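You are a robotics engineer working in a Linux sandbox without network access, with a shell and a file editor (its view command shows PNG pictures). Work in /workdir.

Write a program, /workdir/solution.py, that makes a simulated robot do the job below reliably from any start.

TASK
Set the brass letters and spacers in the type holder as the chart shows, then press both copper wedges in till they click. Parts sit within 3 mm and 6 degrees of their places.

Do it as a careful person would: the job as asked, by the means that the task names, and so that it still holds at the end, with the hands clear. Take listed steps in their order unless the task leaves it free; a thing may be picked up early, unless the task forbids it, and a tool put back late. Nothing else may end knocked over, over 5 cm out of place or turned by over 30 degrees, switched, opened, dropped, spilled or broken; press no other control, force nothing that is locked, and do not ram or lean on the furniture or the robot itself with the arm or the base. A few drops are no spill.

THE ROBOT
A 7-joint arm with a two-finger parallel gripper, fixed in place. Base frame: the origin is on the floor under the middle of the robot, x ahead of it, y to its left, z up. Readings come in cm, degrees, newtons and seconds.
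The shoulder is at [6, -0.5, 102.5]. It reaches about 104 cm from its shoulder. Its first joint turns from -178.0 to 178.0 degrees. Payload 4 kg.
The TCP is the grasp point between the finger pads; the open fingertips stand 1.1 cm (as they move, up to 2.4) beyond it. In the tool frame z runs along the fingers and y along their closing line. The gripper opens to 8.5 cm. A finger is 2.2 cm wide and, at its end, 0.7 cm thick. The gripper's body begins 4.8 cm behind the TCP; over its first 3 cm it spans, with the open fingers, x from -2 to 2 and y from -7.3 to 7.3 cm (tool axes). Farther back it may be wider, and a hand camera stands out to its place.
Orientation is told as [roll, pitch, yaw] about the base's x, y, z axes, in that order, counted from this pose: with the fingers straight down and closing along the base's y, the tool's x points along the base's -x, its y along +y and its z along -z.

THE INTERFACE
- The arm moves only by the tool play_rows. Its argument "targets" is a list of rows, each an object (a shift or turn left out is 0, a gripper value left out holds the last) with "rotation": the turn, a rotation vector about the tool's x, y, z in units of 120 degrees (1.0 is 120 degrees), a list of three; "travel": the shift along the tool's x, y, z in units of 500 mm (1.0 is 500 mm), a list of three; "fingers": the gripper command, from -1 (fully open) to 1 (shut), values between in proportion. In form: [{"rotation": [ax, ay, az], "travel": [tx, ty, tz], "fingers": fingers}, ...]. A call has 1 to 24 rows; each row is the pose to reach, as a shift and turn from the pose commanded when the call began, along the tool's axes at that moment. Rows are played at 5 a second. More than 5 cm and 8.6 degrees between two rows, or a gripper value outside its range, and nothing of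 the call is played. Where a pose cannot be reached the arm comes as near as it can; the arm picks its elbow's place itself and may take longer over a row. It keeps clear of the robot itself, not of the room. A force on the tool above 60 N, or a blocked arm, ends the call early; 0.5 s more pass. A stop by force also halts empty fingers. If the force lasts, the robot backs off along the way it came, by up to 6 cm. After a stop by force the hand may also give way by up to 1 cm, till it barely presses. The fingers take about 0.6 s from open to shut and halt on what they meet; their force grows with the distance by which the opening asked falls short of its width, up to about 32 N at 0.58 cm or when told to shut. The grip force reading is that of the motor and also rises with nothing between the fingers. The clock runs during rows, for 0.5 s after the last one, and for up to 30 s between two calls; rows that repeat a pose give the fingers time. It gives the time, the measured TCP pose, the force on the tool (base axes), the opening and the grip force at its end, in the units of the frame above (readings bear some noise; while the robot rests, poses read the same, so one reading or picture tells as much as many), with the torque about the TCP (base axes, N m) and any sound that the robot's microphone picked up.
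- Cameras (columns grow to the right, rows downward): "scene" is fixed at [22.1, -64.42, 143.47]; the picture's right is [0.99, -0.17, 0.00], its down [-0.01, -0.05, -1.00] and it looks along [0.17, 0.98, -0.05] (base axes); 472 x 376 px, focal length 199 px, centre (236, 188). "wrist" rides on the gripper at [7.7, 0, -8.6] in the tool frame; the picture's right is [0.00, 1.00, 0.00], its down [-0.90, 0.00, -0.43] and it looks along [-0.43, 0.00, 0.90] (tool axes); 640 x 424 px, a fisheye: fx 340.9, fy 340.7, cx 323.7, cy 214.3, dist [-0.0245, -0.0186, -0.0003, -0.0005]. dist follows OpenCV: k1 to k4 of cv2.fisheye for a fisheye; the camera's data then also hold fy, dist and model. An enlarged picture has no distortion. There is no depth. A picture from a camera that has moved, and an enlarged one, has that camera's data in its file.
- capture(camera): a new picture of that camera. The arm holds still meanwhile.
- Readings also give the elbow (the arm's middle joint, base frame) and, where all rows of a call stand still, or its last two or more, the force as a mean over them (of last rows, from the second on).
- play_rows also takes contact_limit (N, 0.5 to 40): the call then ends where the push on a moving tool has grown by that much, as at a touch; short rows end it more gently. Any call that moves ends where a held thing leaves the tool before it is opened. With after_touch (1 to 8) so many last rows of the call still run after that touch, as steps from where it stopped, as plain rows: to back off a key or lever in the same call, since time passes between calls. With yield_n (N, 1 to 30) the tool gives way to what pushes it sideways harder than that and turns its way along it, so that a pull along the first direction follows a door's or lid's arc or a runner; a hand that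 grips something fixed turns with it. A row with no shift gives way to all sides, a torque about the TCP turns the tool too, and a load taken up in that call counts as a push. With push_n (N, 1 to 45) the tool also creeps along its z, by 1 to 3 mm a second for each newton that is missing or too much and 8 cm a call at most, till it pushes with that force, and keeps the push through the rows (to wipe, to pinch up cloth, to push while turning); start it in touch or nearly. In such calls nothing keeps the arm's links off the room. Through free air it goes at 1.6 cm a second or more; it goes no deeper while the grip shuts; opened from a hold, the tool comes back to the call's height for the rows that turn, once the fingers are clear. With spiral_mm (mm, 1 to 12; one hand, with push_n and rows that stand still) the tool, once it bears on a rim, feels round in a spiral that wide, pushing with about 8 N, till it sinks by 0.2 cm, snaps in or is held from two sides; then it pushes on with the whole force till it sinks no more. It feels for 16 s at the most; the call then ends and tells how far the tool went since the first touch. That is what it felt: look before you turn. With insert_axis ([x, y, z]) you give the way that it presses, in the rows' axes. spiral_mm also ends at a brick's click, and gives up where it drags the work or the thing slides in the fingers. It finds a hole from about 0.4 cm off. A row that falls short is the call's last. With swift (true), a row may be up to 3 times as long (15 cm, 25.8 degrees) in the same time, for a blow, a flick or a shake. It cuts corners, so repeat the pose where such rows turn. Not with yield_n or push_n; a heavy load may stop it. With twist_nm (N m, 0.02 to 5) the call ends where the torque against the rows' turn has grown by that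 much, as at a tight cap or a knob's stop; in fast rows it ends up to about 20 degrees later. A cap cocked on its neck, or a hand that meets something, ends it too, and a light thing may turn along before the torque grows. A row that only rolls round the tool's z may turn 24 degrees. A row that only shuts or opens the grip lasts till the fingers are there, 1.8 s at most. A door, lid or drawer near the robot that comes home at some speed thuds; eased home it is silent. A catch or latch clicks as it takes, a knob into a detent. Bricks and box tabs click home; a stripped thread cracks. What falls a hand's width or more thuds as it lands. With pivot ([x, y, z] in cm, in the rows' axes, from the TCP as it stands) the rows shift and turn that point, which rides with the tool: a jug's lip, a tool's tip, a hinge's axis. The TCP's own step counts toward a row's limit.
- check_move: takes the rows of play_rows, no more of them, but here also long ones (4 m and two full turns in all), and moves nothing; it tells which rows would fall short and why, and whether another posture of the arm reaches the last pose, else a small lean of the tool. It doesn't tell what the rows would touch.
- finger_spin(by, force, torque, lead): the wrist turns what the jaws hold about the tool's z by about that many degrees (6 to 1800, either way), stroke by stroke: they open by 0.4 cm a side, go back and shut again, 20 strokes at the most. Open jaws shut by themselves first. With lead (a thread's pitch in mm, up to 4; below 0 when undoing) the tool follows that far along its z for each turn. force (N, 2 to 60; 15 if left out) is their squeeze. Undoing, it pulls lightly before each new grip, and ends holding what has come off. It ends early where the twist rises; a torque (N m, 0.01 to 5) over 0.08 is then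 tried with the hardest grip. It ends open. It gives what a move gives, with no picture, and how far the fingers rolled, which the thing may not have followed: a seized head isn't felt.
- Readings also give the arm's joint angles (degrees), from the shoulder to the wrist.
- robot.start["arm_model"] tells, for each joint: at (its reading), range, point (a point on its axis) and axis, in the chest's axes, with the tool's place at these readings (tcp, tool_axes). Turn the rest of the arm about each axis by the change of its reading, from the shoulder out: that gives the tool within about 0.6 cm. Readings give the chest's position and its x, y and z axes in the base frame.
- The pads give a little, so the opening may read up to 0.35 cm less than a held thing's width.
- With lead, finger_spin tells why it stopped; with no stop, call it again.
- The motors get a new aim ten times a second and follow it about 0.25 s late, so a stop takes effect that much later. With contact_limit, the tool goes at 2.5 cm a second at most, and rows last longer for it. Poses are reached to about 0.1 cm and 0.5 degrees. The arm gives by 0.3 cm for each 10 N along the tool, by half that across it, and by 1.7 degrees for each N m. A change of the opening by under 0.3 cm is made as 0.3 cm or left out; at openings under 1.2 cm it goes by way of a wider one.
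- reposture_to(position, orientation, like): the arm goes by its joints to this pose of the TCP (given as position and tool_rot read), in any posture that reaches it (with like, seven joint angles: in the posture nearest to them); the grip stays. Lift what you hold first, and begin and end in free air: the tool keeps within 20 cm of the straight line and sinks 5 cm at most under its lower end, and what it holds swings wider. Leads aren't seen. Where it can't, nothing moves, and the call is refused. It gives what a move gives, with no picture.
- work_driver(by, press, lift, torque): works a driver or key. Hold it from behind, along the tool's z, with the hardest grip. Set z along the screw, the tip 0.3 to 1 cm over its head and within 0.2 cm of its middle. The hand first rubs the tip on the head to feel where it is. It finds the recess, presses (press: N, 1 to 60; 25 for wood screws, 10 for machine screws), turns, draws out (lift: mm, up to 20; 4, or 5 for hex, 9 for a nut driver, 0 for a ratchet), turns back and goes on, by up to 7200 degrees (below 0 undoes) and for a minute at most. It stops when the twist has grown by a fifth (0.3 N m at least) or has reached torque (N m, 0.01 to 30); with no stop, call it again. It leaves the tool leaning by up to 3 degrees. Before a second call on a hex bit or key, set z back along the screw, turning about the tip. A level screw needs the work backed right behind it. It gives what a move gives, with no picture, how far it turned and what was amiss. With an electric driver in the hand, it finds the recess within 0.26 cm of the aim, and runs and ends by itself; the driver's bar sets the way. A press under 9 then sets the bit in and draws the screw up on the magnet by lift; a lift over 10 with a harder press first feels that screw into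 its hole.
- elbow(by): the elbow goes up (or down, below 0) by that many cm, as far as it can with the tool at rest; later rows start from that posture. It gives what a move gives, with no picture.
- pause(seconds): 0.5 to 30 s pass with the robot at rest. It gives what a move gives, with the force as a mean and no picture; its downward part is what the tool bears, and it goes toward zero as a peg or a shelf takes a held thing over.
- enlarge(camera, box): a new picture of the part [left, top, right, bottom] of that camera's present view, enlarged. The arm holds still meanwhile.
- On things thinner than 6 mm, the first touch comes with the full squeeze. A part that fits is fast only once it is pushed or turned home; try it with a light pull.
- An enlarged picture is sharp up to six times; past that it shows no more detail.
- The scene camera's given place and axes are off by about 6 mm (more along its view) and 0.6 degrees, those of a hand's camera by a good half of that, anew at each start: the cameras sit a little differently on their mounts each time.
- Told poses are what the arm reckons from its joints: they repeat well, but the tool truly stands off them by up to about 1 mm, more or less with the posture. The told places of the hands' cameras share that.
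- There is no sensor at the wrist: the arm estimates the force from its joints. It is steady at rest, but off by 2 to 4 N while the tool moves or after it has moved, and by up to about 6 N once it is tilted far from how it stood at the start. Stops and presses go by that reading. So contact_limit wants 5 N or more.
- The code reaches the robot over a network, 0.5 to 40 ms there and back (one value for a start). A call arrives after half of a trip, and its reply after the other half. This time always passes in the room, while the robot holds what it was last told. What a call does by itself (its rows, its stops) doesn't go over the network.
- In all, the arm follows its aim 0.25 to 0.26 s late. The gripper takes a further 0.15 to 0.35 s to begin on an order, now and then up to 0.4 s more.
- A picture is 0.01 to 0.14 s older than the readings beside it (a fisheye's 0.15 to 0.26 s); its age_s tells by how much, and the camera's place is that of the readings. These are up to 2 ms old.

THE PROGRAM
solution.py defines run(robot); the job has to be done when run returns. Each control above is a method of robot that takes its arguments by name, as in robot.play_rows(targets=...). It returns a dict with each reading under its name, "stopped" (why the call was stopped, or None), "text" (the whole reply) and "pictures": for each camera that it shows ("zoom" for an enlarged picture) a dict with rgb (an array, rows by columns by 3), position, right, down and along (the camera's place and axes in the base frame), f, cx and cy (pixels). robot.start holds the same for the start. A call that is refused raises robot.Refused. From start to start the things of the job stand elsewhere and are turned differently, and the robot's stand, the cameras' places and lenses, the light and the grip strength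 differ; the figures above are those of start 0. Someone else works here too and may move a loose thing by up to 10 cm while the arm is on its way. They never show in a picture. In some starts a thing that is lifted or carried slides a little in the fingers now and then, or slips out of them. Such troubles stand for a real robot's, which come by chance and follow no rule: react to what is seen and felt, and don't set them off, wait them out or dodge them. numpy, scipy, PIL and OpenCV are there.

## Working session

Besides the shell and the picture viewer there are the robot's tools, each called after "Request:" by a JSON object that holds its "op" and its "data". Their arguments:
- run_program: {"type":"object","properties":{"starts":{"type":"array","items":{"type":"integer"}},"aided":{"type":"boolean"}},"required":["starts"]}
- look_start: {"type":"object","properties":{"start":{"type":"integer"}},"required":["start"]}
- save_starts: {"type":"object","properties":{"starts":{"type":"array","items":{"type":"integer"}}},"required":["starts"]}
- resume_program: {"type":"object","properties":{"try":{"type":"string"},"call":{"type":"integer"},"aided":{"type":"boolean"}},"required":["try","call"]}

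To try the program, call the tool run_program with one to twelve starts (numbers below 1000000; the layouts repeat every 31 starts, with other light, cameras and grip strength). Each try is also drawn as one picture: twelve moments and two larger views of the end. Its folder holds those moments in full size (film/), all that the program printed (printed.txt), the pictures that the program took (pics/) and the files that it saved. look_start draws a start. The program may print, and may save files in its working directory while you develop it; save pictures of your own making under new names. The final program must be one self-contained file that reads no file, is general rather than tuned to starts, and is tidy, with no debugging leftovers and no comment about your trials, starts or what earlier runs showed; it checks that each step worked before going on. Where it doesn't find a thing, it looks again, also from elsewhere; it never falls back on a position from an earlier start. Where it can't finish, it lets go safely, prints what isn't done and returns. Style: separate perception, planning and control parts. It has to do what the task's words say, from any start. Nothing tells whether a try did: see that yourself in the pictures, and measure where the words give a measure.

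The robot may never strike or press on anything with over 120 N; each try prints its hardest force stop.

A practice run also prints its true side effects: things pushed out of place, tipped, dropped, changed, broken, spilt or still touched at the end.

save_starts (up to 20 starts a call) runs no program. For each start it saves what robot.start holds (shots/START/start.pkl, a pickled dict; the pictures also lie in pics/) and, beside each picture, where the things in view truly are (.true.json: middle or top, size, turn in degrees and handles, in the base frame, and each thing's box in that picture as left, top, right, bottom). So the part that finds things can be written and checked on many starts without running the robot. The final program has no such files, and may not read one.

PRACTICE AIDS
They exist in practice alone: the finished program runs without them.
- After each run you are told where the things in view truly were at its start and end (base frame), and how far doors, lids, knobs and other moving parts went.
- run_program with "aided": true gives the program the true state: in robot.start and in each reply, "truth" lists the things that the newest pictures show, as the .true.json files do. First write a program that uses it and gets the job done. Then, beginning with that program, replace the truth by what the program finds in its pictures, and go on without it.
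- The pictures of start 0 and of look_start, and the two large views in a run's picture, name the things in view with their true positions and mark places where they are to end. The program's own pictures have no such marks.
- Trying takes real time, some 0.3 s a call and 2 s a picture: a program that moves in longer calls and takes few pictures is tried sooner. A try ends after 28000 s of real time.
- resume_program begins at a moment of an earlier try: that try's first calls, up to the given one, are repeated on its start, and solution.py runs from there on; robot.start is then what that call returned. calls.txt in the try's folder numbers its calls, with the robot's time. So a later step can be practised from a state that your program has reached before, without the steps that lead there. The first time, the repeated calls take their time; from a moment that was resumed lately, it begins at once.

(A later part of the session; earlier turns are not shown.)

```bash
cd /workdir && cat src/e_job.py
```

```text
# ======================================================================================
# The job
# ======================================================================================


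def lookout(reach, azimuth, tilt=45):
    """A high pose near the robot from which the wrist camera looks out in one direction."""
    return tool_pose(reach.shoulder + turn(UP, azimuth) @ (42, 0, 13.5), azimuth - 180, tilt)


def find_workplace(robot, arm, camera, reach):
    """Looks round for the chart and the holder. Gives the bench as known so far and its colours."""
    for azimuth in (50, 35, 65, 10, 90, -20, 120, -50, -80):
        tool = lookout(reach, azimuth)
        try:
            arm.reposture(tool, reach.joints(tool)[0])
        except robot.Refused:
            continue
        view = camera.wide()
        palette = Palette(view)
        chart = find_chart(view, palette)
        holder = chart and find_holder(view, palette, chart(EY * CHART_SHEET[1])[2] + HOLDER_HEIGHT, 2.0)
        if holder:
            return Bench(holder, chart), palette
    raise Setback("the holder and its chart were not found")


class Scout:
    """Moves the camera about and keeps the knowledge of the bench up to date."""
    NEAR, FAR = 20.0, 38.0
    CALIBRATION_VIEWS = ((0, 0, (40, 28)), (130, 0, (0,)), (65, 0, (0,)), (0, 12, (0, 14, 28)), (0, -12, (0, 14, 28)),
                         (-65, 0, (0,)), (-130, 0, (0,)))

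    def __init__(self, pilot, camera, palette):
        self.pilot, self.camera, self.palette = pilot, camera, palette
        self.arm, self.bench, self.reach = pilot.arm, pilot.planner.bench, pilot.planner.reach

    def yaws(self, place, first=0):
        """Yaws for looking at a place, beginning so far from the arm's easiest one."""
        return [self.reach.facing(place) + first + offset for offset in (0, 25, -25, 50, -50, 80, -80)]

    def free_view(self):
        if not self.arm.load:
            self.pilot.clear()
            self.arm.opening = FULL_OPENING

    def calibrate(self):
        """Finds the camera's mount error from views all round the holder. Gives those views, as the camera tells them."""
        bench, shots = self.bench, []
        self.camera.error = np.zeros(6)
        facing = self.reach.facing(bench.holder.p)
        for offset, aside, tilts in self.CALIBRATION_VIEWS:
            target = bench.holder.p + turn(UP, facing) @ (-0.4 * abs(aside), aside, 0)
            yaws = [facing + offset + extra for extra in (0, 15, -15)]
            if any(self.pilot.look_at(target, distance, yaws, tilts) for distance in (23, 27, 32)):
                shots.append((self.camera.close_up(bench.holder.p, 11), self.arm.tool))
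        self.adopt_calibration(shots, False)
        return shots

    def adopt_calibration(self, shots, height_known):
        result = calibrate_mount(shots, self.bench.holder, height_known)
        if result is None:
            raise Setback("the camera could not be calibrated on the holder")
        self.camera.error, self.bench.holder = result
        TRACE("cal", self.camera.error[:3], np.degrees(self.camera.error[3:]), self.bench.holder.p, round(self.bench.holder.yaw, 1))

    def locate_holder(self):
        """Looks for the holder afresh."""
        self.free_view()
        for first in (0, 40, -40):
            last = self.bench.holder.p
            if self.pilot.look_at(last, self.FAR, self.yaws(last, first), (30, 38, 20)):
                if holder := find_holder(self.camera.wide(), self.palette, last[2], 0.01):
                    self.bench.holder = Pose.level((*holder.p[:2], last[2]), holder.yaw)
                    return
        raise Setback("the holder was not found")

    def refit_holder(self, view, hidden_by):
        """Corrects the holder's pose from a close view. Tells whether it is still about where it was."""
        holder, quality = fit_holder(view, self.bench.holder, 0.6, 3, hidden_by, rise=0.0)
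        TRACE("holder", round(quality, 2), self.bench.holder.local(holder.p), round(holder.yaw - self.bench.holder.yaw, 1))
        if quality > 0.6:
            self.bench.holder = holder
        return quality > 0.6

    def read_chart(self):
        """The rows that the chart asks for."""
        bench = self.bench
        self.free_view()
        for distance, first in ((36, 0), (31, 20), (31, -20), (42, 0), (27, 0)):
            yaws = [bench.chart.yaw - 90 + first + offset for offset in (0, 12, -12)]
            if not self.pilot.look_at(bench.chart.p, distance, yaws, (50, 44, 38, 30)):
                continue
            chart = find_chart(self.camera.wide(), self.palette) or bench.chart
            view = self.camera.close_up(chart.p, 15)
            chart, quality = fit_chart(view, fit_chart(view, chart)[0])
            if quality > 0.5 and (rows := read_chart(view, chart, self.palette)):
                bench.chart = chart
                return rows
        raise Setback("the chart could not be read")

    def spots_in(self, view, place, half):
        bench = self.bench
        hidden_by = [bench.chart_box(), holder_boxes(bench.holder)[1].grown(0.4), *(box.grown(0.5) for box in bench.known_boxes())]
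        frame = Pose.level((*place[:2], bench.floor), bench.chart.yaw)
        return find_spots(view, self.palette, frame, half, hidden_by, bench.holder)

    def survey(self, shift=(0, 0)):
        """Looks over the whole work area for trays and parts."""
        bench, views = self.bench, []
        self.free_view()
        for across in (30, 15, 0, -15, -30, -45):
            target = bench.frame((across + shift[0], shift[1] - 14, 0))
            if self.pilot.look_at(target, self.FAR, self.yaws(target)[:3], (38, 30, 45, 22)):
                views.append(self.camera.wide())
                bench.add_spots(self.spots_in(views[-1], target, (24, 22)))
        if views:
            middle = Pose.level(bench.frame((*WORK_AREA.mean(axis=0), 0)), bench.chart.yaw)
            bench.trays = find_trays(views, self.palette, middle, np.ptp(WORK_AREA, axis=0) / 2, bench.floor) or bench.trays

    def look_around(self, place, first=0):
        """Looks for parts that have come to lie near a place."""
        self.free_view()
        target = np.array([*place[:2], self.bench.floor])
        if self.pilot.look_at(target, 30, self.yaws(target, first), (30, 38, 15, 45)):
            self.bench.add_spots(self.spots_in(self.camera.wide(), target, (17, 17)))

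    def sight(self, view, spot):
        """Tells whether a spot shows in a view, and notes its place and the coloured spots near it."""
        seen = self.spots_in(view, spot.place, (10, 10))
        same = min(seen, key=lambda other: level_distance(other.place, spot.place), default=None)
        there = same is not None and level_distance(same.place, spot.place) < 2.4
        if there:
            spot.place, spot.metal = same.place, same.metal
        self.bench.add_spots([other for other in seen if other.strength > 0.35 and other.metal != "steel"])
        return there

    def examine(self, spot):
        """Finds out from near by what a spot is and how it rests. Tells whether it is a part; if it is gone, it is forgotten."""
        bench, aside = self.bench, (0, 30, -30)[spot.looks % 3]
        self.free_view()
        spot.part, spot.pending, spot.looks = None, False, spot.looks + 1
        crowded = any(box.distance(spot.place) < 2.5 for box in bench.fixtures() + bench.known_boxes(spot))
        sightings, earlier, misses = [], [], 0
        for first in (55, -55, 0, 130)[:4 if crowded else 3]:
            if not self.pilot.look_at(spot.place, self.NEAR, self.yaws(spot.place, first + aside), (0, 48, 12, 38)):
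                continue
            if self.sight(wide := self.camera.wide(), spot):
                sightings.append((self.camera.close_up(spot.place, 3.3), spot.place))
                if self.identify(spot, sightings, earlier, crowded):
                    bench.add_spots([other for other in self.spots_in(wide, spot.place, (10, 10)) if other.strength > 0.35])
                    return True
            elif (misses := misses + 1) > (crowded or spot.metal == "steel"):
                TRACE("gone", spot.metal, bench.frame.local(spot.place), round(spot.strength, 2))
                bench.spots.remove(spot)
                break
        return False

    def fit_flat(self, view, spot, places):
        """(part, quality) for a spot's part resting flat at each of some (place, floor), the best first."""
        fits = [(*identify_part(view, self.palette, place, spot.metal, floor, self.bench.screens(spot)), floor)
                for place, floor in places]
        return sorted(((part, quality) for part, quality, floor in fits
                       if part and floor in self.bench.floors(part.pose.p, 0.4) and self.bench.has_room_for(spot, part)),
                      key=lambda entry: -entry[1])

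    def fit_tumbled(self, sightings, spot, guesses):
        """(part, quality, leaning) for a spot's part from several sides, however it rests."""
        views, places = zip(*sightings)
        kinds = sorted(KINDS_OF[spot.metal], key=lambda kind: kind.width)
        part, quality = find_tumbled_block(views, self.palette, meeting_point(views, places), kinds[1::3] or kinds,
                                           guesses, self.bench.screens(spot))
        if part is None or part.pose.p[2] - part.half_height < self.bench.floor - 0.3 or not self.bench.has_room_for(spot, part):
            return None, 0.0, False
        TRACE("  tumbled", part.kind.name, part.pose.p, part.pose.R[2], round(quality, 2))
        floors = [floor for floor in self.bench.floors(part.pose.p, 0.4) if abs(part.pose.p[2] - part.half_height - floor) < 0.25]
        if np.abs(part.pose.R[2]).max() > np.cos(np.radians(5)):
            for flat, _ in self.fit_flat(views[-1], spot, [(part.pose.p, floor) for floor in floors]):
                if level_distance(flat.pose.p, part.pose.p) < 0.3:
                    return flat, quality, False
        return part, quality, True

    def identify(self, spot, sightings, earlier, crowded):
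        """Fits a part to a spot. A poor fit has to agree with an earlier one; a part that may lean takes two sightings."""
        bench, view = self.bench, sightings[-1][0]
        sight = (view.camera.p - spot.place) / (view.camera.p[2] - spot.place[2])
        fits = self.fit_flat(view, spot, [(spot.place + sight * (floor - bench.floor), floor) for floor in bench.floors(spot.place, 1.2)])
        (part, quality), leaning = fits[0] if fits else (None, 0.0), False
        least = 0.62 if part and any(level_distance(part.pose.p, place) < 0.3 for place in earlier) else 0.76
        earlier += [part.pose.p] if part else []
        if crowded and (quality < 0.76 or bench.beside_holder(spot.place) < 1.2):
            if len(sightings) < 2:
                TRACE("exam1", spot.metal, round(spot.strength, 2), bench.frame.local(spot.place), round(quality, 2))
                return False
            part, quality, leaning = self.fit_tumbled(sightings[-3:], spot, [part for part, _ in fits])
            least = 0.68 - 0.05 * (len(sightings) - 1)
        TRACE("exam", spot.metal, round(spot.strength, 2), bench.frame.local(spot.place), part and (part.kind.name, part.pose.p, round(part.pose.R[2, 2], 1), round(level_heading(part.pose))), round(quality, 2), leaning)
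        if quality < least:
            return False
        spot.part, spot.leaning, spot.doubtful = part, leaning, quality < 0.7
        spot.place = np.array([*part.pose.p[:2], spot.place[2]])
        if not leaning and not (part.upright and part.kind.strokes and glyph_score(view, part) > 0.6):
            self.tell_head_from_foot(spot, view)
        return True

    def tell_head_from_foot(self, spot, view):
        part, hidden_by = spot.part, self.bench.screens(spot)
        evidence = head_evidence(view, self.palette, part, hidden_by)
        along = heading(part.pose.R[:, 2 if part.lying else 0])
        facing = self.reach.facing(part.pose.p)
        TRACE("  head", round(evidence, 2))
        for yaw in sorted(along + np.array([0, 90, 180, 270]), key=lambda yaw: abs(wrap(yaw - facing)) + 90 * ((yaw - along) % 180 > 1))[:3]:
            if abs(evidence) > (0.2 if part.lying else 0.1):
                break
            if self.pilot.look_at(part.pose.p, self.NEAR - 2, [yaw], (-12, 0, 60, 50)):
                evidence += head_evidence(self.camera.close_up(part.pose.p, 2.5), self.palette, part, hidden_by)
                TRACE("  head", round(evidence, 2))
        spot.part = part if evidence > 0 else part.reversed()

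    def waiting(self, near=None, within=np.inf):
        return [spot for spot in self.bench.spots if spot.pending and (near is None or level_distance(spot.place, near) < within)]

    def examine_new(self, least, near=None, within=np.inf):
        """Examines all spots of some promise that have not been looked at, the nearest first."""
        for _ in range(25):
            if promising := [spot for spot in self.waiting(near, within) if spot.promise > least]:
                self.examine(min(promising, key=lambda spot: level_distance(spot.place, self.arm.tool.p)))

    def find_one_more(self, metal, near=None, within=np.inf):
        """Examines spots, the likeliest to be of a metal first, till one proves to be a part. Tells whether one did."""
        spots = sorted(self.waiting(near, within), key=lambda spot: (spot.metal != metal, -spot.strength))
        return any(self.examine(spot) for spot in spots)

    def look_across_holder(self, attempt):
        """A close view across the channels, with the holder's pose corrected; None if there is none."""
        bench = self.bench
        facing = self.reach.facing(bench.holder.p)
        across = min((bench.holder.yaw + 90, bench.holder.yaw - 90), key=lambda yaw: abs(wrap(yaw - facing)))
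        lean, tilts = ((0, (0, 50)), (12, (0, 50)), (-12, (50, -8, 0)), (0, (-8, 50)))[attempt]
        if not self.pilot.look_at(bench.holder.p, self.NEAR, [across + lean], tilts):
            return None
        view = self.camera.close_up(bench.holder.p, 8.2)
        if self.refit_holder(view, bench.known_boxes()):
            return view
        self.locate_holder()
        return None

    def read_row(self, view, row, found):
        """Adds to found where the parts of a row sit: those that were set, and the next ones if they are there."""
        bench, end = self.bench, -CHANNEL_HALF[0]
        for slot in row:
            near = found.get(slot, bench.seated.get(slot, end + slot.kind.width / 2 + 0.3))
            if slot not in found:
                hidden_by = [box.grown(-0.1) for box in bench.seated_boxes(slot)]
                if (x := find_seated(view, self.palette, bench.holder, slot, near, 0.65, hidden_by)) is not None:
                    found[slot] = near = x
                elif slot not in bench.seated:
                    return
            end = near + slot.kind.width / 2

    def check_holder(self):
< truncated lines 264-366 >
...self.pilot.clear()

    def drag(self, spot, drag):
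        """Pulls a part over the bench, pressing lightly on it with the shut fingertips."""
        arm, hover = self.arm, self.planner.hover(drag.tool, 0.0)
        self.pilot.clear()
        arm.opening = 0.0
        self.pilot.go(hover)
        arm.settle(hover, 0.08)
        spot.forget()
        spot.drags += 1
        if not 0.15 < arm.feel(drag.tool.shifted(UP * -0.6), 0.15, 5) < 1.2:
            raise Setback("the fingertips didn't meet the part")
        TRACE("drag", drag.way, arm.tool.p - drag.tool.p)
        arm.follow([arm.tool.shifted(drag.way)], 0.25, push_n=6)
        TRACE("dragged", arm.tool.p - drag.tool.p)
        spot.place = spot.place + drag.way * 0.6
        self.pilot.clear()

    def look_at_load(self):
        """Corrects how the part sits in the fingers. Tells whether it was made out."""
        arm = self.arm
        expected = Part(arm.load.kind, arm.tool @ arm.load.pose)
        view = self.camera.close_up(expected.pose.p, 2.8)
        view.screens = view.screens[:2]
        part = fit_held(view, arm.tool, expected)
        if part:
            arm.load = Part(part.kind, arm.tool.inverse() @ part.pose)
        return part is not None

    def put_down(self, goal):
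        """Leaves the held part at a goal on the bench. Gives its new spot."""
        arm = self.arm
        tool = goal.pose @ arm.load.pose.inverse()
        self.pilot.go(self.planner.hover(tool, arm.gap, arm.load))
        if arm.feel(tool.shifted(UP * 0.9), 0.35) > 0.5:
            raise Setback("something is in the way where a part was to be put down")
        left = arm.feel(tool.shifted(UP * -0.8), 0.08, 6)
        TRACE("down", round(left, 2))
        return self.let_go()

    def let_go(self):
        arm = self.arm
        spot = Spot.over(Part(arm.load.kind, arm.tool @ arm.load.pose), self.bench.floor)
        arm.open_to(round(arm.gap + 1.1, 1))
        self.pilot.clear()
        self.bench.spots.append(spot)
        return spot

    def put_aside(self):
        """Gets rid of the held part at a free place, as upright as it can be put."""
        arm, planner = self.arm, self.planner
        self.pilot.clear()
        self.look_at_load()
        for place in planner.free_places(arm.tool.p):
            if goal := planner.disposal(arm.load, tool_angles(arm.tool)[1], [place], self.bench.obstacles()):
                try:
                    return self.put_down(goal)
                except Dropped:
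                    raise
                except Setback:
                    self.pilot.clear()
                    self.pilot.restore_posture()
        arm.feel(Pose(np.array([*arm.tool.p[:2], self.bench.floor]), arm.tool.R), 0.2)
        return self.let_go()

    def over_slot(self, slot, x, lift, aside=0.0, twist=0.0):
        """The tool's pose that holds the load so far over its seat."""
        pose = slot.part_at(self.bench.holder, x, lift).pose @ Pose.level((0, aside, 0), twist)
        return pose @ self.arm.load.pose.inverse()

    def line_up(self, slot, x):
        """Brings the held part over its channel, and measures the holder and the grip from there."""
        arm, planned = self.arm, self.arm.load
        self.come_over_holder(lambda: self.over_slot(slot, x, self.planner.ENTRY_LIFT), (x, slot.y))
        self.look_at_load()
        slid = planned.pose.local(arm.load.pose.p)
        if angle_between(planned.pose.R[:, 2], arm.load.pose.R[:, 2]) > 10 or not (-0.55 < slid[2] < 0.45 and abs(slid[0]) < 0.5):
            raise Setback("a part has slid too far in the fingers")

    def set_in(self, slot):
        """Lets the held part down into its channel and slides it against the row."""
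        arm, x = self.arm, self.planner.entry(slot)
        self.line_up(slot, x)
        arm.settle(self.over_slot(slot, x, self.planner.ENTRY_LIFT), 0.06)
        tries = [(0, 0, 0), (0, 0.1, 0), (0, -0.1, 0), (0, 0, 1.5), (0, 0, -1.5), (0, 0.2, 0), (0, -0.2, 0)]
        if slot.kind is WEDGE:
            tries[1:1] = [(0.15, 0, 0), (-0.15, 0, 0)]
        for ahead, aside, twist in tries:
            ready = self.over_slot(slot, x + ahead, CHANNEL_DEPTH + 0.35, aside, twist)
            if arm.feel(ready, 0.25) > 0.4:
                raise Setback("something is in the way over the channel")
            arm.settle(ready)
            left = arm.feel(self.over_slot(slot, x + ahead, 0.06, aside, twist), 0.1)
            TRACE("in", slot.kind.name, ahead, aside, twist, "left", round(left, 2))
            if left < 0.55:
                break
            arm.rise(0.4)
        else:
            raise Setback("a part doesn't go into its channel")
        if slot.kind is not WEDGE:
            if left > 0.15:
                arm.rise(0.15)
            along = self.bench.holder.R[:, 0]
            left = arm.feel(arm.tool.shifted(along * (slot.x - 0.15 - x)), 0.1)
            TRACE("slide", round(left, 2))
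        self.bench.seated[slot] = float(self.bench.holder.local(arm.tool(arm.load.pose.p))[0])
        arm.open_to(self.RELEASE)
        self.pilot.clear()

    def close_up_row(self, slot):
        """Pushes a row together with the shut fingertips, by the slot's part, which is its last one."""
        face = slot.kind.width / 2 + PAD_HALF_WIDTH
        start = self.bench.seated[slot] + face + 0.35
        tool = self.fingertips_at((start, slot.y, 0.25))
        along = self.bench.holder.R[:, 0]
        if self.arm.feel(tool, 0.3) < 0.35:
            self.arm.feel(tool.shifted(along * (slot.x + face - 0.15 - start)), 0.1)
            self.arm.follow([self.arm.tool.shifted(along * 0.4)])
            self.bench.seated[slot] = slot.x
        self.pilot.clear()

    def press(self, slot):
        """Presses a wedge down with the shut fingertips, harder and harder till it clicks. Tells whether it did."""
        arm, clicks = self.arm, self.arm.clicks
        tool = self.fingertips_at((self.bench.seated[slot] + 0.4, slot.y, WEDGE.height - CHANNEL_DEPTH))
        if arm.feel(tool.shifted(UP * -0.6), 0.1, 6) < 0.15:
            raise Setback("the fingertips didn't meet the wedge")
        for force in (14, 22, 30, 38, 45):
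            if arm.clicks > clicks:
                break
            arm.push(force)
            TRACE("press", force, arm.clicks, round(arm.tool.p[2] - tool.p[2], 2))
        self.pilot.clear()
        return arm.clicks > clicks


class Job:
    ROUNDS, SETBACKS = 16, 9
    GAP_ALLOWED = 0.18

    def __init__(self, robot):
        self.robot, self.arm, self.reach = robot, Arm(robot), Reach(robot.start)
        self.camera = WristCamera(robot, self.arm)
        self.rows, self.clicked, self.scout = [], set(), None

    def prepare(self):
        """Finds the workplace, calibrates the camera there, reads the chart and takes stock of the parts."""
        self.bench, palette = find_workplace(self.robot, self.arm, self.camera, self.reach)
        self.planner = Planner(self.reach, self.bench)
        self.pilot = Pilot(self.arm, self.planner)
        self.scout = Scout(self.pilot, self.camera, palette)
        self.handler = Handler(self.scout)
        shots = self.scout.calibrate()
        if self.handler.feel_holder_height():
            self.scout.adopt_calibration(shots, True)
        rows = self.scout.read_chart()
        TRACE("chart", [[slot.kind.name[0] for slot in row] for row in rows])
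        self.scout.survey()
        TRACE("trays", [(self.bench.frame.local(tray.p), round(tray.yaw)) for tray in self.bench.trays])
        TRACE("spots", " ".join("%s%.2f(%.0f,%.0f)" % (s.metal[0], s.strength, *self.bench.frame.local(s.place)[:2]) for s in self.bench.spots))
        self.scout.examine_new(0.35)
        self.rows = self.bench.rows = rows

    def candidates(self, kind, guessing):
        """Spots that hold a part of this kind, the handiest first. A letter that doesn't stand can only be guessed."""
        def fits(spot):
            if spot.part.kind.metal != kind.metal:
                return False
            return guessing if kind.strokes and (spot.leaning or not spot.part.upright) else spot.part.kind is kind

        return sorted((spot for spot in self.bench.spots if spot.part and fits(spot)),
                      key=lambda spot: (round(abs(spot.part.kind.width - kind.width), 1), spot.doubtful,
                                        not spot.part.upright, level_distance(spot.place, self.last_place)))

    def search(self, stage, near):
        """Looks for lost parts, farther afield with each stage."""
        if stage < 2:
            self.scout.look_around(near, 60 * stage)
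        else:
            self.bench.spots[:] = [spot for spot in self.bench.spots if spot.part]
            self.bench.forget_near(near, 20 * (stage - 2))
            self.scout.survey(((0, 0), (7, -7), (-7, 7))[(stage - 2) % 3])

    def known_move(self, slot):
        """A known part for a slot and the next move with it, or None. What lies loose on the holder goes first."""
        wanted = self.candidates(slot.kind, guessing=False) or self.candidates(slot.kind, guessing=True)
        for spot in self.bench.astray() + wanted:
            self.scout.examine_new(-1, spot.place, 5)
            if move := self.planner.next_move(spot, slot if spot in wanted else None):
                return spot, move
            TRACE("no move", spot.part.kind.name, spot.part.pose.p)
        return None

    def choose(self, slot):
        """A part for a slot and the next move with it, after searching as long as it takes."""
        for stage in range(6):
            if stage:
                self.search(stage - 1, self.last_place)
            self.scout.examine_new(0.35)
            while not (chosen := self.known_move(slot)) and self.scout.find_one_more(slot.kind.metal):
                pass
            if chosen:
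                return chosen
        return None, None

    def recover(self, setback):
        """After a setback: raises the hand, gets rid of what it holds, and notes where a part may have got to."""
        TRACE("SETBACK", setback)
        self.last_place = self.arm.tool.p
        try:
            self.pilot.clear()
            self.pilot.restore_posture()
            if isinstance(setback, Dropped):
                self.scout.find_dropped(self.last_place, setback.metal)
            elif self.arm.load:
                self.handler.put_aside()
                self.scout.check_holder()
                for spot in self.bench.spots:
                    spot.pending |= not spot.part and self.bench.beside_holder(spot.place) < 1
        except (Setback, self.robot.Refused) as again:
            TRACE("SETBACK again", again)
            if isinstance(again, Dropped):
                self.recover(again)

    def advance(self, slot, setbacks):
        """Makes one move toward filling a slot. Tells whether there was one to make."""
        if self.arm.load:
            self.handler.put_aside()
        self.pilot.restore_posture()
        before = [other for other in self.bench.seated if other.y == slot.y]
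        if slot.kind is WEDGE and self.bench.seated[before[-1]] > before[-1].x + self.GAP_ALLOWED:
            self.handler.close_up_row(before[-1])
            self.scout.check_holder()
        spot, move = self.choose(slot)
        if move is None:
            return False
        self.last_place = spot.place
        if isinstance(move, Drag):
            self.handler.drag(spot, move)
            return True
        TRACE("move", slot.kind.name, spot.part.pose.p, "open", move.opening, np.round(tool_angles(move.tool)),
              move.goal and (move.goal.pose.p, np.round(tool_angles(move.tool_for(move.goal)))))
        self.handler.pick(spot, move, trusting=setbacks >= 2 and setbacks % 2 == 0)
        if move.goal:
            self.last_place = self.handler.put_down(move.goal).place
            if self.bench.beside_holder(spot.place) < 1:
                self.scout.check_holder()
        else:
            self.last_place = self.bench.holder.p
            self.handler.set_in(slot)
            self.scout.check_holder()
        return True

    def fill(self, slots):
        """Fills some slots in their order. Tells whether all of them are filled."""
        rounds, setbacks, self.last_place = {}, {}, self.bench.holder.p
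        while slot := next((slot for slot in slots if slot not in self.bench.seated), None):
            rounds[slot] = rounds.get(slot, 0) + 1
            if rounds[slot] > self.ROUNDS or setbacks.get(slot, 0) >= self.SETBACKS:
                return False
            try:
                if not self.advance(slot, setbacks.get(slot, 0)):
                    return False
            except (Setback, self.robot.Refused) as setback:
                setbacks[slot] = setbacks.get(slot, 0) + 1
                self.recover(setback)
        return True

    def lock(self, row):
        """Sets a row's wedge and presses it till it clicks."""
        for _ in range(3):
            clicks = self.arm.clicks
            if row[-1] in self.clicked or not self.fill(row):
                return
            try:
                if self.arm.clicks > clicks or self.handler.press(row[-1]):
                    self.clicked.add(row[-1])
                self.scout.check_holder()
            except (Setback, self.robot.Refused) as setback:
                self.recover(setback)

    def do(self):
        for attempt in range(3):
            try:
                self.prepare()
                break
            except (Setback, self.robot.Refused) as setback:
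                print("Preparation failed:", setback)
                self.arm.rise(8)
        if self.rows and all([self.fill(row[:-1]) for row in self.rows]):
            for row in self.rows:
                self.lock(row)

    def finish(self):
        """Lets go of anything held, clears the hand away and tells what is done."""
        try:
            if self.arm.load:
                self.handler.put_aside()
            if self.scout:
                self.scout.free_view()
                self.arm.rise(max(0.0, self.bench.floor + 14 - self.arm.tool.p[2]))
        except (Setback, self.robot.Refused) as setback:
            print("While clearing the hand away:", setback)
        undone = [] if self.rows else ["nothing is set"]
        for number, row in enumerate(self.rows, 1):
            for slot in row:
                if slot not in self.bench.seated:
                    undone.append(f"{slot.kind.name} of row {number} is not set")
                elif abs(self.bench.seated[slot] - slot.x) > 0.3:
                    undone.append(f"{slot.kind.name} of row {number} is off its place")
            if row[-1] not in self.clicked:
                undone.append(f"the wedge of row {number} has not clicked")
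        print("Not done: " + "; ".join(undone) if undone else "Both rows are set and both wedges have clicked.")


def run(robot):
    job = Job(robot)
    try:
        job.do()
    finally:
        job.finish()
```

```bash
cd /workdir && sed -n 262,370p src/e_job.py
```

```text
    def check_holder(self):
        """Looks which parts sit in their channels. All else on the holder counts as loose."""
        bench, found, views = self.bench, {}, []
        self.free_view()
        for attempt in range(4):
            if view := self.look_across_holder(attempt):
                views.append(view)
                for row in bench.rows:
                    self.read_row(view, row, found)
                TRACE("seat", " | ".join(SEAT)); SEAT.clear()
                if all(slot in found for slot in bench.seated):
                    break
        if not views:
            raise Setback("the holder could not be looked at")
        lost = bench.reseat(found)
        bench.add_spots([spot for spot in self.spots_in(views[-1], bench.holder.p, (9, 7)) if bench.beside_holder(spot.place) < 1.5])
        if lost:
            raise Setback("a part doesn't sit in its channel")

    def find_dropped(self, place, metal):
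        """Looks for a part that fell near a place, from more sides until one more is known. It may have struck others."""
        before = len(self.bench.known_boxes())
        for first in (0, 60, -60):
            self.look_around(place, first)
            if first == 0 and self.bench.beside_holder(place) < 8:
                self.check_holder()
            while len(self.bench.known_boxes()) <= before and self.find_one_more(metal, place, 14):
                pass
            if len(self.bench.known_boxes()) > before:
                return
            if first == 0:
                self.bench.forget_near(place, 9)


class Handler:
    """What the hand does with the parts. Each step checks its outcome and raises a Setback if that is amiss."""
    RELEASE = 3.0

    def __init__(self, scout):
        self.scout, self.pilot, self.arm, self.camera = scout, scout.pilot, scout.arm, scout.camera
        self.planner, self.bench = scout.pilot.planner, scout.bench

    def fingertips_at(self, point):
        """Brings the shut fingers over a point given in the holder's frame. Gives the tool's pose with their tips there."""
        def pose(yaw):
            return tool_pose(self.bench.holder(point) + UP * tip_length(0), self.bench.holder.yaw + yaw)

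        yaw = min((0, 180), key=lambda yaw: abs(self.planner.reach.joints(pose(yaw))[0][6]))
        self.pilot.clear()
        self.arm.opening = 0.0
        self.come_over_holder(lambda: self.planner.hover(pose(yaw), 0.0), point)
        self.arm.settle(self.planner.hover(pose(yaw), 0.0), 0.08)
        return pose(yaw)

    def come_over_holder(self, goal, point):
        """Goes to a pose over the holder and measures the holder from there. goal gives that pose for the holder as known."""
        arm, opening = self.arm, self.arm.opening
        for _ in range(3):
            arm.opening = opening
            self.pilot.go(goal())
            held = [Part(arm.load.kind, arm.tool @ arm.load.pose).box.grown(0.2)] if arm.load else []
            view = self.camera.close_up(self.bench.holder((point[0], point[1] / 2, 0)), 7.5)
            if self.scout.refit_holder(view, held + self.bench.known_boxes()):
                return
            self.scout.locate_holder()
        raise Setback("the holder was not made out from above")

    def feel_holder_height(self):
        """Corrects the holder's height by a light touch between its channels. Tells whether it was felt."""
        tool = self.fingertips_at((0, 0, 0))
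        self.arm.feel(tool.shifted(UP * 0.6), 0.4)
        self.arm.feel(tool.shifted(UP * -0.6), 0.1, 6)
        self.arm.push(8)
        offset = self.arm.tool.p[2] - tool.p[2]
        TRACE("touch", round(offset, 2))
        self.pilot.clear()
        if abs(offset) < 0.4:
            self.bench.holder = self.bench.holder.shifted(UP * offset)
        return abs(offset) < 0.4

    def pick(self, spot, move, trusting):
        """Takes a part up after a last look at it. When trusting, it doesn't matter if that look is unclear."""
        arm = self.arm
        self.pilot.clear()
        arm.opening = move.opening
        self.pilot.go(self.planner.hover(move.tool, move.opening))
        view = self.camera.close_up(spot.part.pose.p, 2.8)
        part = track_part(view, self.scout.palette, spot.part, self.bench.screens(spot)) or (spot.part if trusting else None)
        if part is None or level_distance(part.pose.p, spot.part.pose.p) > 0.5:
            spot.forget()
            raise Setback("a part is no longer where it was")
        tool = part.pose @ spot.part.pose.inverse() @ move.tool
        arm.settle(self.planner.hover(tool, move.opening), 0.12)
        if arm.feel(tool, 0.4) > 0.35:
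            spot.forget()
            raise Setback("the fingers met something on the way down to a part")
        arm.settle(tool, 0.06)
        if not arm.grip(move.load, 0.7 if spot.leaning else 0.3):
            TRACE("width", arm.width)
            arm.open_to(move.opening)
            spot.forget()
            raise Setback("the fingers didn't close on the part")
        self.bench.spots.remove(spot)
        self.pilot.clear()

    def drag(self, spot, drag):
        """Pulls a part over the bench, pressing lightly on it with the shut fingertips."""
        arm, hover = self.arm, self.planner.hover(drag.tool, 0.0)
```

```bash
cd /workdir && cat src/b4_check.py && cat src/a2_things.py
```

```text
def head_frame(part):
    return Pose(part.pose(UP * (part.kind.height / 2 + GLYPH_RISE)), part.pose.R)


def glyph_score(view, part, play=0.15):
    """How well the part's head, as posed, shows its glyph."""
    return match_glyphs(view, head_frame(part), np.full(2, play), [part.kind])[0][0]


def identify_part(view, palette, place, metal, floor, hidden_by):
    """The part of that metal which rests on the floor near a place, with a quality between 0 and 1."""
    rests = RESTING_TURNS
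    if metal == "brass":
        part, quality = fit_part(view, find_letter(view, place, floor, 1.0)[0], hidden_by)
        score = glyph_score(view, part)
        if score > 0.72 and quality > 0.55:
            return part, (score + quality) / 2
        rests = RESTING_TURNS[1:]
    fits = find_block(view, palette, place, floor, 1.0, KINDS_OF[metal], rests, hidden_by)
    return fits[0] if fits else (None, 0.0)


def flat_margin(view, part, up, axis, side):
    """How far inside one of its edges the flat of the part's upper face ends; the foot's chamfer makes it end early."""
    half, along, steps = part.kind.half, 3 - up - axis, span(0.25, 0.01)
    points = np.zeros((21, len(steps), 3))
    points[..., up] = half[up] * np.sign(part.pose.R[2, up])
    points[..., along] = np.linspace(-0.6, 0.6, 21)[:, None] * half[along]
    points[..., axis] = side * (half[axis] + steps)
    profile = np.log(view.sample(part.pose(points)).mean(axis=0) + 4)
    changing = np.flatnonzero(np.linalg.norm(profile[2:] - profile[:-2], axis=1) > 0.035)
    return -steps[changing[0] + 1] if len(changing) and changing[0] > 3 else None


def chamfer_evidence(view, part):
    """Above zero where the chamfer shows at the part's foot as posed, below zero where it shows at its head."""
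    up = int(np.argmax(np.abs(part.pose.R[2])))
    if part.lying:
        foot, head = (flat_margin(view, part, up, 2, side) for side in (-1, 1))
        return 0.0 if foot is None or head is None else 4 * (foot - head)
    margins = [flat_margin(view, part, up, axis, side) for axis in (0, 1) for side in (-1, 1)]
    margins = [margin for margin in margins if margin is not None]
    return 2 * sum(CHAMFER - margin for margin in margins) * np.sign(part.pose.R[2, 2])


def head_evidence(view, palette, part, hidden_by):
    """Above zero where the picture agrees with which end is the part's head, below zero where it is the other end."""
    evidence = 0.0
    for sign, way in ((1, part), (-1, part.reversed())):
        way, quality = fit_part(view, way, hidden_by)
        evidence += sign * quality
        if part.kind is SPACER:
            evidence += sign * chamfer_evidence(view, way) / 2
        if part.kind.strokes and angle_between(way.pose.R[:, 2], view.camera.p - way.pose.p) < 70:
            face = way.pose(grid(span(0.5, 0.05), span(0.7, 0.05), (way.kind.height / 2,)))[None]
            shown = view.shows(face, hidden_by)
            if shown.mean() > 0.4:
                evidence += sign * np.clip(2 * (0.85 - palette.brass(view.sample(face))[shown].mean()), -0.3, 0.3)
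    return float(evidence)


def track_part(view, palette, part, hidden_by):
    """The part again, if it rests within some millimetres and degrees of where it was."""
    guesses = [Pose(part.pose.p, turn(UP, angle) @ part.pose.R) for angle in span(12, 3)]
    found = search_outline(view.crop(part.pose.p, 3, 22), part.kind.outline, guesses,
                           grid(span(0.6, 0.05), span(0.6, 0.05)), hidden_by)
    fits = [fit_part(view, Part(part.kind, pose), hidden_by, np.array([0.15, 0.15, 0, 0, 0, 3]))
            for pose in [part.pose] + [pose for _, pose in found[:1]]]
    part, quality = max(fits, key=lambda entry: entry[1])
    looks_right = glyph_score(view, part) if part.upright and part.kind.strokes else face_share(view, palette, part)
    TRACE("track", part.kind.name, round(quality, 2), round(looks_right, 2))
    return part if quality > 0.55 and looks_right > 0.5 else None


def fit_held(view, tool, part):
    """The part between the pads, where it can shift and turn only in their plane; None if it isn't made out."""
    def fitted(pose, freedom):
        pose, quality = fit_outline([view], part.kind.outline, pose, np.array(freedom), 0.2, axes=tool.R, tolerance=0.025)
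        found = Part(part.kind, pose)
        return found, (quality + glyph_score(view, found, 0.06)) / 2 if part.kind.strokes else quality

    guesses = [Pose(part.pose.p, turn(tool.R[:, 1], angle) @ part.pose.R) for angle in span(32, 4)]
    shifts = grid(span(0.9, 0.04), (0.0,), span(0.9, 0.1)) @ tool.R.T
    starts = search_outline(view.crop(part.pose.p, 3, 30), part.kind.outline, guesses, shifts)[:4]
    slid = [fitted(pose, [0.2, 0, 0.15, 0, 3, 0]) for pose in [part.pose] + [pose for _, pose in starts]]
    steady, quality = fitted(part.pose, [0.2, 0, 0.01, 0, 0.3, 0])
    found, best = max([(steady, quality + 0.1), *slid], key=lambda entry: entry[1])
    TRACE("held", part.kind.name, "steady %.2f" % quality, "slid %.2f" % max(q for _, q in slid),
          tool.R.T @ (found.pose.p - part.pose.p), round(angle_between(found.pose.R[:, 2], part.pose.R[:, 2]), 1))
    return found if best > 0.6 else None


def find_seated(view, palette, holder, slot, near, play, hidden_by):
    """Where along its channel the slot's part sits, or None if none sits there straight and all the way down.

    The view has to look across the channel: a part that stands too high then seems to stand beside it.
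    """
    part = slot.part_at(holder, near)
    if slot.kind.strokes:
        head = head_frame(part)
        frames = [Pose(head.p, turn(UP, angle) @ head.R) for angle in span(3, 1.5)]
        score, _, place = max((match_glyphs(view, frame, np.array([play, 0.5]), [slot.kind])[0] for frame in frames),
                              key=lambda entry: entry[0])
        seen = score > 0.65
    else:
        shifts = grid(span(play, 0.04), span(0.5, 0.04)) @ holder.R.T
        found = search_outline(view.crop(part.pose.p, 2 + play, 25), slot.kind.head_outline, [part.pose], shifts, hidden_by)
        if not found:
            return None
        pose, score = fit_outline([view], slot.kind.head_outline, found[0][1], np.array([0.1, 0.1, 0, 0, 0, 1]), 0.1, hidden_by)
        place, seen = pose.p, score > 0.5 and face_share(view, palette, Part(slot.kind, pose)) > 0.6
        if seen and slot.kind is SPACER:
            head = pose(grid(span(0.5, 0.1), span(0.7, 0.1), (SPACER.height / 2,)))[None]
            grey = holder_colour(view, holder, hidden_by)
            seen = grey is not None and palette.steel_on(view.sample(head), grey).mean() > 0.7
    x, y, _ = holder.local(place)
    SEAT.append("%s %.2f %+.2f %+.2f" % (slot.kind.name[:2], score, x - slot.x, y - slot.y))
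    return float(x) if seen and abs(y - slot.y) < 0.2 else None


# A part's frame has its origin in the middle of the body, x along the row and z from foot to head.
PART_DEPTH = 1.8
CHAMFER = 0.08
GLYPH_RISE = 0.13
STROKE_WIDTH = 0.25
WEDGE_TAPER, WEDGE_TAPER_LENGTH = 0.15, 0.9


@dataclass(frozen=True, eq=False)
class Kind:
    name: str
    metal: str
    width: float
    height: float
    strokes: tuple = ()
    reversible: bool = False

    @property
    def half(self):
        return np.array([self.width, PART_DEPTH, self.height]) / 2

    @cached_property
    def corners(self):
        x, y, z = self.half
        levels = [(x, y, z), (x, y, CHAMFER - z), (x - CHAMFER, y - CHAMFER, -z)]
        if self.name == "wedge":
            levels[1:] = [(x, y, WEDGE_TAPER_LENGTH - z), (x - WEDGE_TAPER, y, CHAMFER - z),
                          (x - WEDGE_TAPER - CHAMFER / 4, y - CHAMFER, -z)]
        return np.vstack([grid((-a, a), (-b, b), (c,)) for a, b, c in levels])

    @cached_property
    def outline(self):
        return Outline.of_solid(self.corners, 0.3)

    @cached_property
    def head_outline(self):
        x, y, z = self.half
        return Outline.of_rectangles([(-x, -y, x, y)], 0.3, z)

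    @lru_cache
    def glyph(self, scale):
        """The head as a picture whose rows run along y: 1 on the strokes, 0 beside them."""
        xs, ys = np.meshgrid(span(self.width / 2 - 0.05, 1 / scale), span(PART_DEPTH / 2 - 0.05, 1 / scale))
        points, distance = np.stack([xs, ys], axis=-1), np.inf
        for stroke in self.strokes:
            for start, end in zip(np.array(stroke)[:-1], np.array(stroke)[1:]):
                at = np.clip((points - start) @ (end - start) / np.sum((end - start) ** 2), 0, 1)
                distance = np.minimum(distance, np.linalg.norm(points - start - at[..., None] * (end - start), axis=-1))
        return np.clip((STROKE_WIDTH / 2 - distance) * scale / 1.5 + 0.5, 0, 1).astype(np.float32)


def arc(middle, radius, start, end):
    return [(middle + radius * np.cos(a), 0.63 * np.sin(a)) for a in np.radians(np.linspace(start, end, 17))]


def letter(name, width, *strokes, reversible=False):
    """Strokes are given as the type shows them from above: mirrored."""
    return Kind(name, "brass", width, 2.2, strokes, reversible)


LETTERS = (
    letter("A", 1.95, [(-0.72, -0.62), (0, 0.62), (0.72, -0.62)], [(-0.48, -0.25), (0.48, -0.25)]),
    letter("D", 1.50, [(0.5, -0.63), (0.5, 0.63), *arc(0.05, 0.57, 90, 270), (0.5, -0.63)]),
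    letter("E", 1.35, [(-0.42, 0.63), (0.42, 0.63), (0.42, -0.63), (-0.42, -0.63)], [(0.42, 0), (-0.18, 0)]),
    letter("H", 1.65, [(-0.56, -0.63), (-0.56, 0.63)], [(0.56, -0.63), (0.56, 0.63)], [(-0.56, 0), (0.56, 0)],
           reversible=True),
    letter("L", 1.25, [(0.36, 0.63), (0.36, -0.63), (-0.35, -0.63)]),
    letter("M", 2.10, [(-0.78, -0.63), (-0.78, 0.63), (0, -0.33), (0.78, 0.63), (0.78, -0.63)]),
    letter("N", 1.80, [(-0.63, 0.63), (-0.63, -0.63), (0.63, 0.63), (0.63, -0.63)], reversible=True),
    letter("O", 1.73, arc(0, 0.58, 0, 360), reversible=True),
)
SPACER = Kind("spacer", "steel", 1.4, 2.0, reversible=True)
WEDGE = Kind("wedge", "copper", 1.6, 2.0, reversible=True)
KINDS_OF = {"brass": LETTERS, "steel": (SPACER,), "copper": (WEDGE,)}

UPRIGHT = np.eye(3)
RESTING_TURNS = (UPRIGHT, turn(EY, 90), turn(EX, 90), turn(EX, 180))


@dataclass(frozen=True, eq=False)
class Part:
    kind: Kind
    pose: Pose

    @staticmethod
    def resting(kind, R, place, floor):
        return Part(kind, Pose(np.array([place[0], place[1], floor + np.abs(R[2]) @ kind.half]), R))

    @property
    def upright(self):
        return self.pose.R[2, 2] > 0.9

    @property
    def lying(self):
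        return abs(self.pose.R[2, 2]) < 0.7

    @property
    def box(self):
        rise = UP * GLYPH_RISE * bool(self.kind.strokes)
        return Box.between(-self.kind.half, self.kind.half + rise, self.pose)

    @property
    def half_height(self):
        return float(np.abs(self.pose.R[2]) @ self.kind.half)

    def reversed(self):
        """The same block with head and foot exchanged."""
        axis = EX if abs(self.pose.R[2, 0]) > 0.7 else EY
        return Part(self.kind, Pose(self.pose.p, self.pose.R @ turn(axis, 180)))


def level_heading(pose):
    """The heading of a resting part's x axis, or of its y axis where x points up."""
    return heading(pose.R[:, int(abs(pose.R[2, 0]) > 0.7)])


# The holder's frame has its origin in the middle of the top face and x toward the handle.
HOLDER_HALF = np.array([6.995, 4.195])
HOLDER_HEIGHT = 2.0
HANDLE_END, HANDLE_RADIUS = 15.6, 1.05
CHANNEL_HALF = np.array([5.715, 0.9425])
CHANNEL_LINES = (2.1525, -2.1525)
CHANNEL_DEPTH = 1.0
HOLDER_OUTLINE = Outline.of_rectangles(
    [(*-HOLDER_HALF, *HOLDER_HALF)] + [(*((0, y) - CHANNEL_HALF), *((0, y) + CHANNEL_HALF)) for y in CHANNEL_LINES], 0.66)


def holder_boxes(holder):
    body = Box.between((*-HOLDER_HALF, -HOLDER_HEIGHT), (*HOLDER_HALF, 0), holder)
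    handle = Box.between((HOLDER_HALF[0], -HANDLE_RADIUS, -HOLDER_HEIGHT), (HANDLE_END, HANDLE_RADIUS, 0.05), holder)
    return [body, handle]


@dataclass(frozen=True, eq=False)
class Slot:
    """A place in the holder: x is the part's middle once its row is pushed to the end away from the handle."""
    kind: Kind
    x: float
    y: float

    def part_at(self, holder, x=None, lift=0.0):
        middle = (self.x if x is None else x, self.y, self.kind.height / 2 - CHANNEL_DEPTH + lift)
        return Part(self.kind, Pose(holder(middle), holder.R))


# The chart's frame has its origin in the middle of the grey drawing of the holder and y up the sheet.
CHART_SCALE = 1.52
CHART_LEAN = 40.0
CHART_SHEET = (-13.1, -7.45, 27.3, 9.3)
CHART_OUTLINE = Outline.of_rectangles([(*-HOLDER_HALF * CHART_SCALE, *HOLDER_HALF * CHART_SCALE), CHART_SHEET], 1.5)

TRAY_HALF = np.array([10.0, 8.0])
TRAY_FLOOR, TRAY_RIM_HEIGHT, TRAY_RIM_WIDTH = 0.5, 0.9, 0.8

FINGERS_DOWN = np.diag([-1.0, 1.0, -1.0])
PAD_HALF_WIDTH = 1.1
FULL_OPENING = 8.5
CAMERA_PLACE, CAMERA_AXIS = np.array([7.7, 0.0, -8.6]), np.array([-0.4322, 0.0, 0.9018])


def tool_pose(p, yaw, tilt=0.0):
    """The tool with its closing line level. A tilt above zero raises the camera and points the fingers to its side."""
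    return Pose(np.array(p, float), turn(UP, yaw) @ FINGERS_DOWN @ turn(EY, tilt))


def tool_angles(tool):
    yaw = heading(tool.R[:, 1]) - 90
    along = turn(UP, -yaw) @ tool.R[:, 2]
    return yaw, heading((-along[2], -along[0]))


def tip_length(opening):
    """How far the fingertips stand beyond the TCP."""
    return float(np.interp(opening, (0, 1.8, 3, 5, 7, FULL_OPENING), (2.39, 2.42, 2.36, 2.09, 1.65, 1.1)))


def finger_blocks(opening):
    """The fingers as (low corner, high corner) in the tool's frame: pads, their backs and their links."""
    inner, tip = opening / 2, tip_length(opening)
    shapes = ((PAD_HALF_WIDTH, 0.0, 0.75, 4.0, 0.0), (0.9, 0.6, 1.55, 5.5, 0.9), (2.0, 0.0, 3.3, 7.4, 4.2))
    return [(np.array([-x, side * (inner + near), tip - back]), np.array([x, side * (inner + far), tip - front]))
            for x, near, far, back, front in shapes for side in (-1, 1)]


BODY_BLOCKS = [
    (np.array([-2.0, -7.3, -7.8]), np.array([2.0, 7.3, -4.8])),
    (np.array([-4.0, -4.5, -15.0]), np.array([4.0, 4.5, -7.0])),
    (np.array([3.0, -2.2, -14.0]), np.array([10.3, 2.2, -6.8])),
    (np.array([-5.0, -5.0, -36.0]), np.array([7.0, 5.0, -15.0])),
]


@lru_cache
def hand_blocks(opening):
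    return [Box.between(low, high, Pose(np.zeros(3), np.eye(3))) for low, high in finger_blocks(opening) + BODY_BLOCKS]


@lru_cache
def hand_points(opening, load=None):
    """Points on the surface of the hand and its load, in the tool's frame; they lie closest on the fingers."""
    if load:
        return np.vstack([hand_points(opening), load.box.corners()])
    points = []
    for low, high in finger_blocks(opening) + BODY_BLOCKS:
        step = 0.55 if max(low[2], high[2]) > 0 else 1.6 if max(low[2], high[2]) > -10 else 3.0
        counts = np.ceil(np.abs(high - low) / step).astype(int)
        cells = grid(*(range(count + 1) for count in counts))
        points.append((low + cells / counts * (high - low))[np.any((cells == 0) | (cells == counts), axis=1)])
    return np.vstack(points)


def finger_screens(tool, opening):
    """Boxes behind which the wrist camera sees nothing."""
    links = [(np.array([-2.0, side * opening / 2, -7.0]), np.array([2.0, side * 7.0, -3.0])) for side in (-1, 1)]
    palm = (np.array([-3.8, -4.0, -12.0]), np.array([3.8, 4.0, -5.6]))
    return [Box.between(low, high, tool) for low, high in [*finger_blocks(opening), *links, palm]]
```

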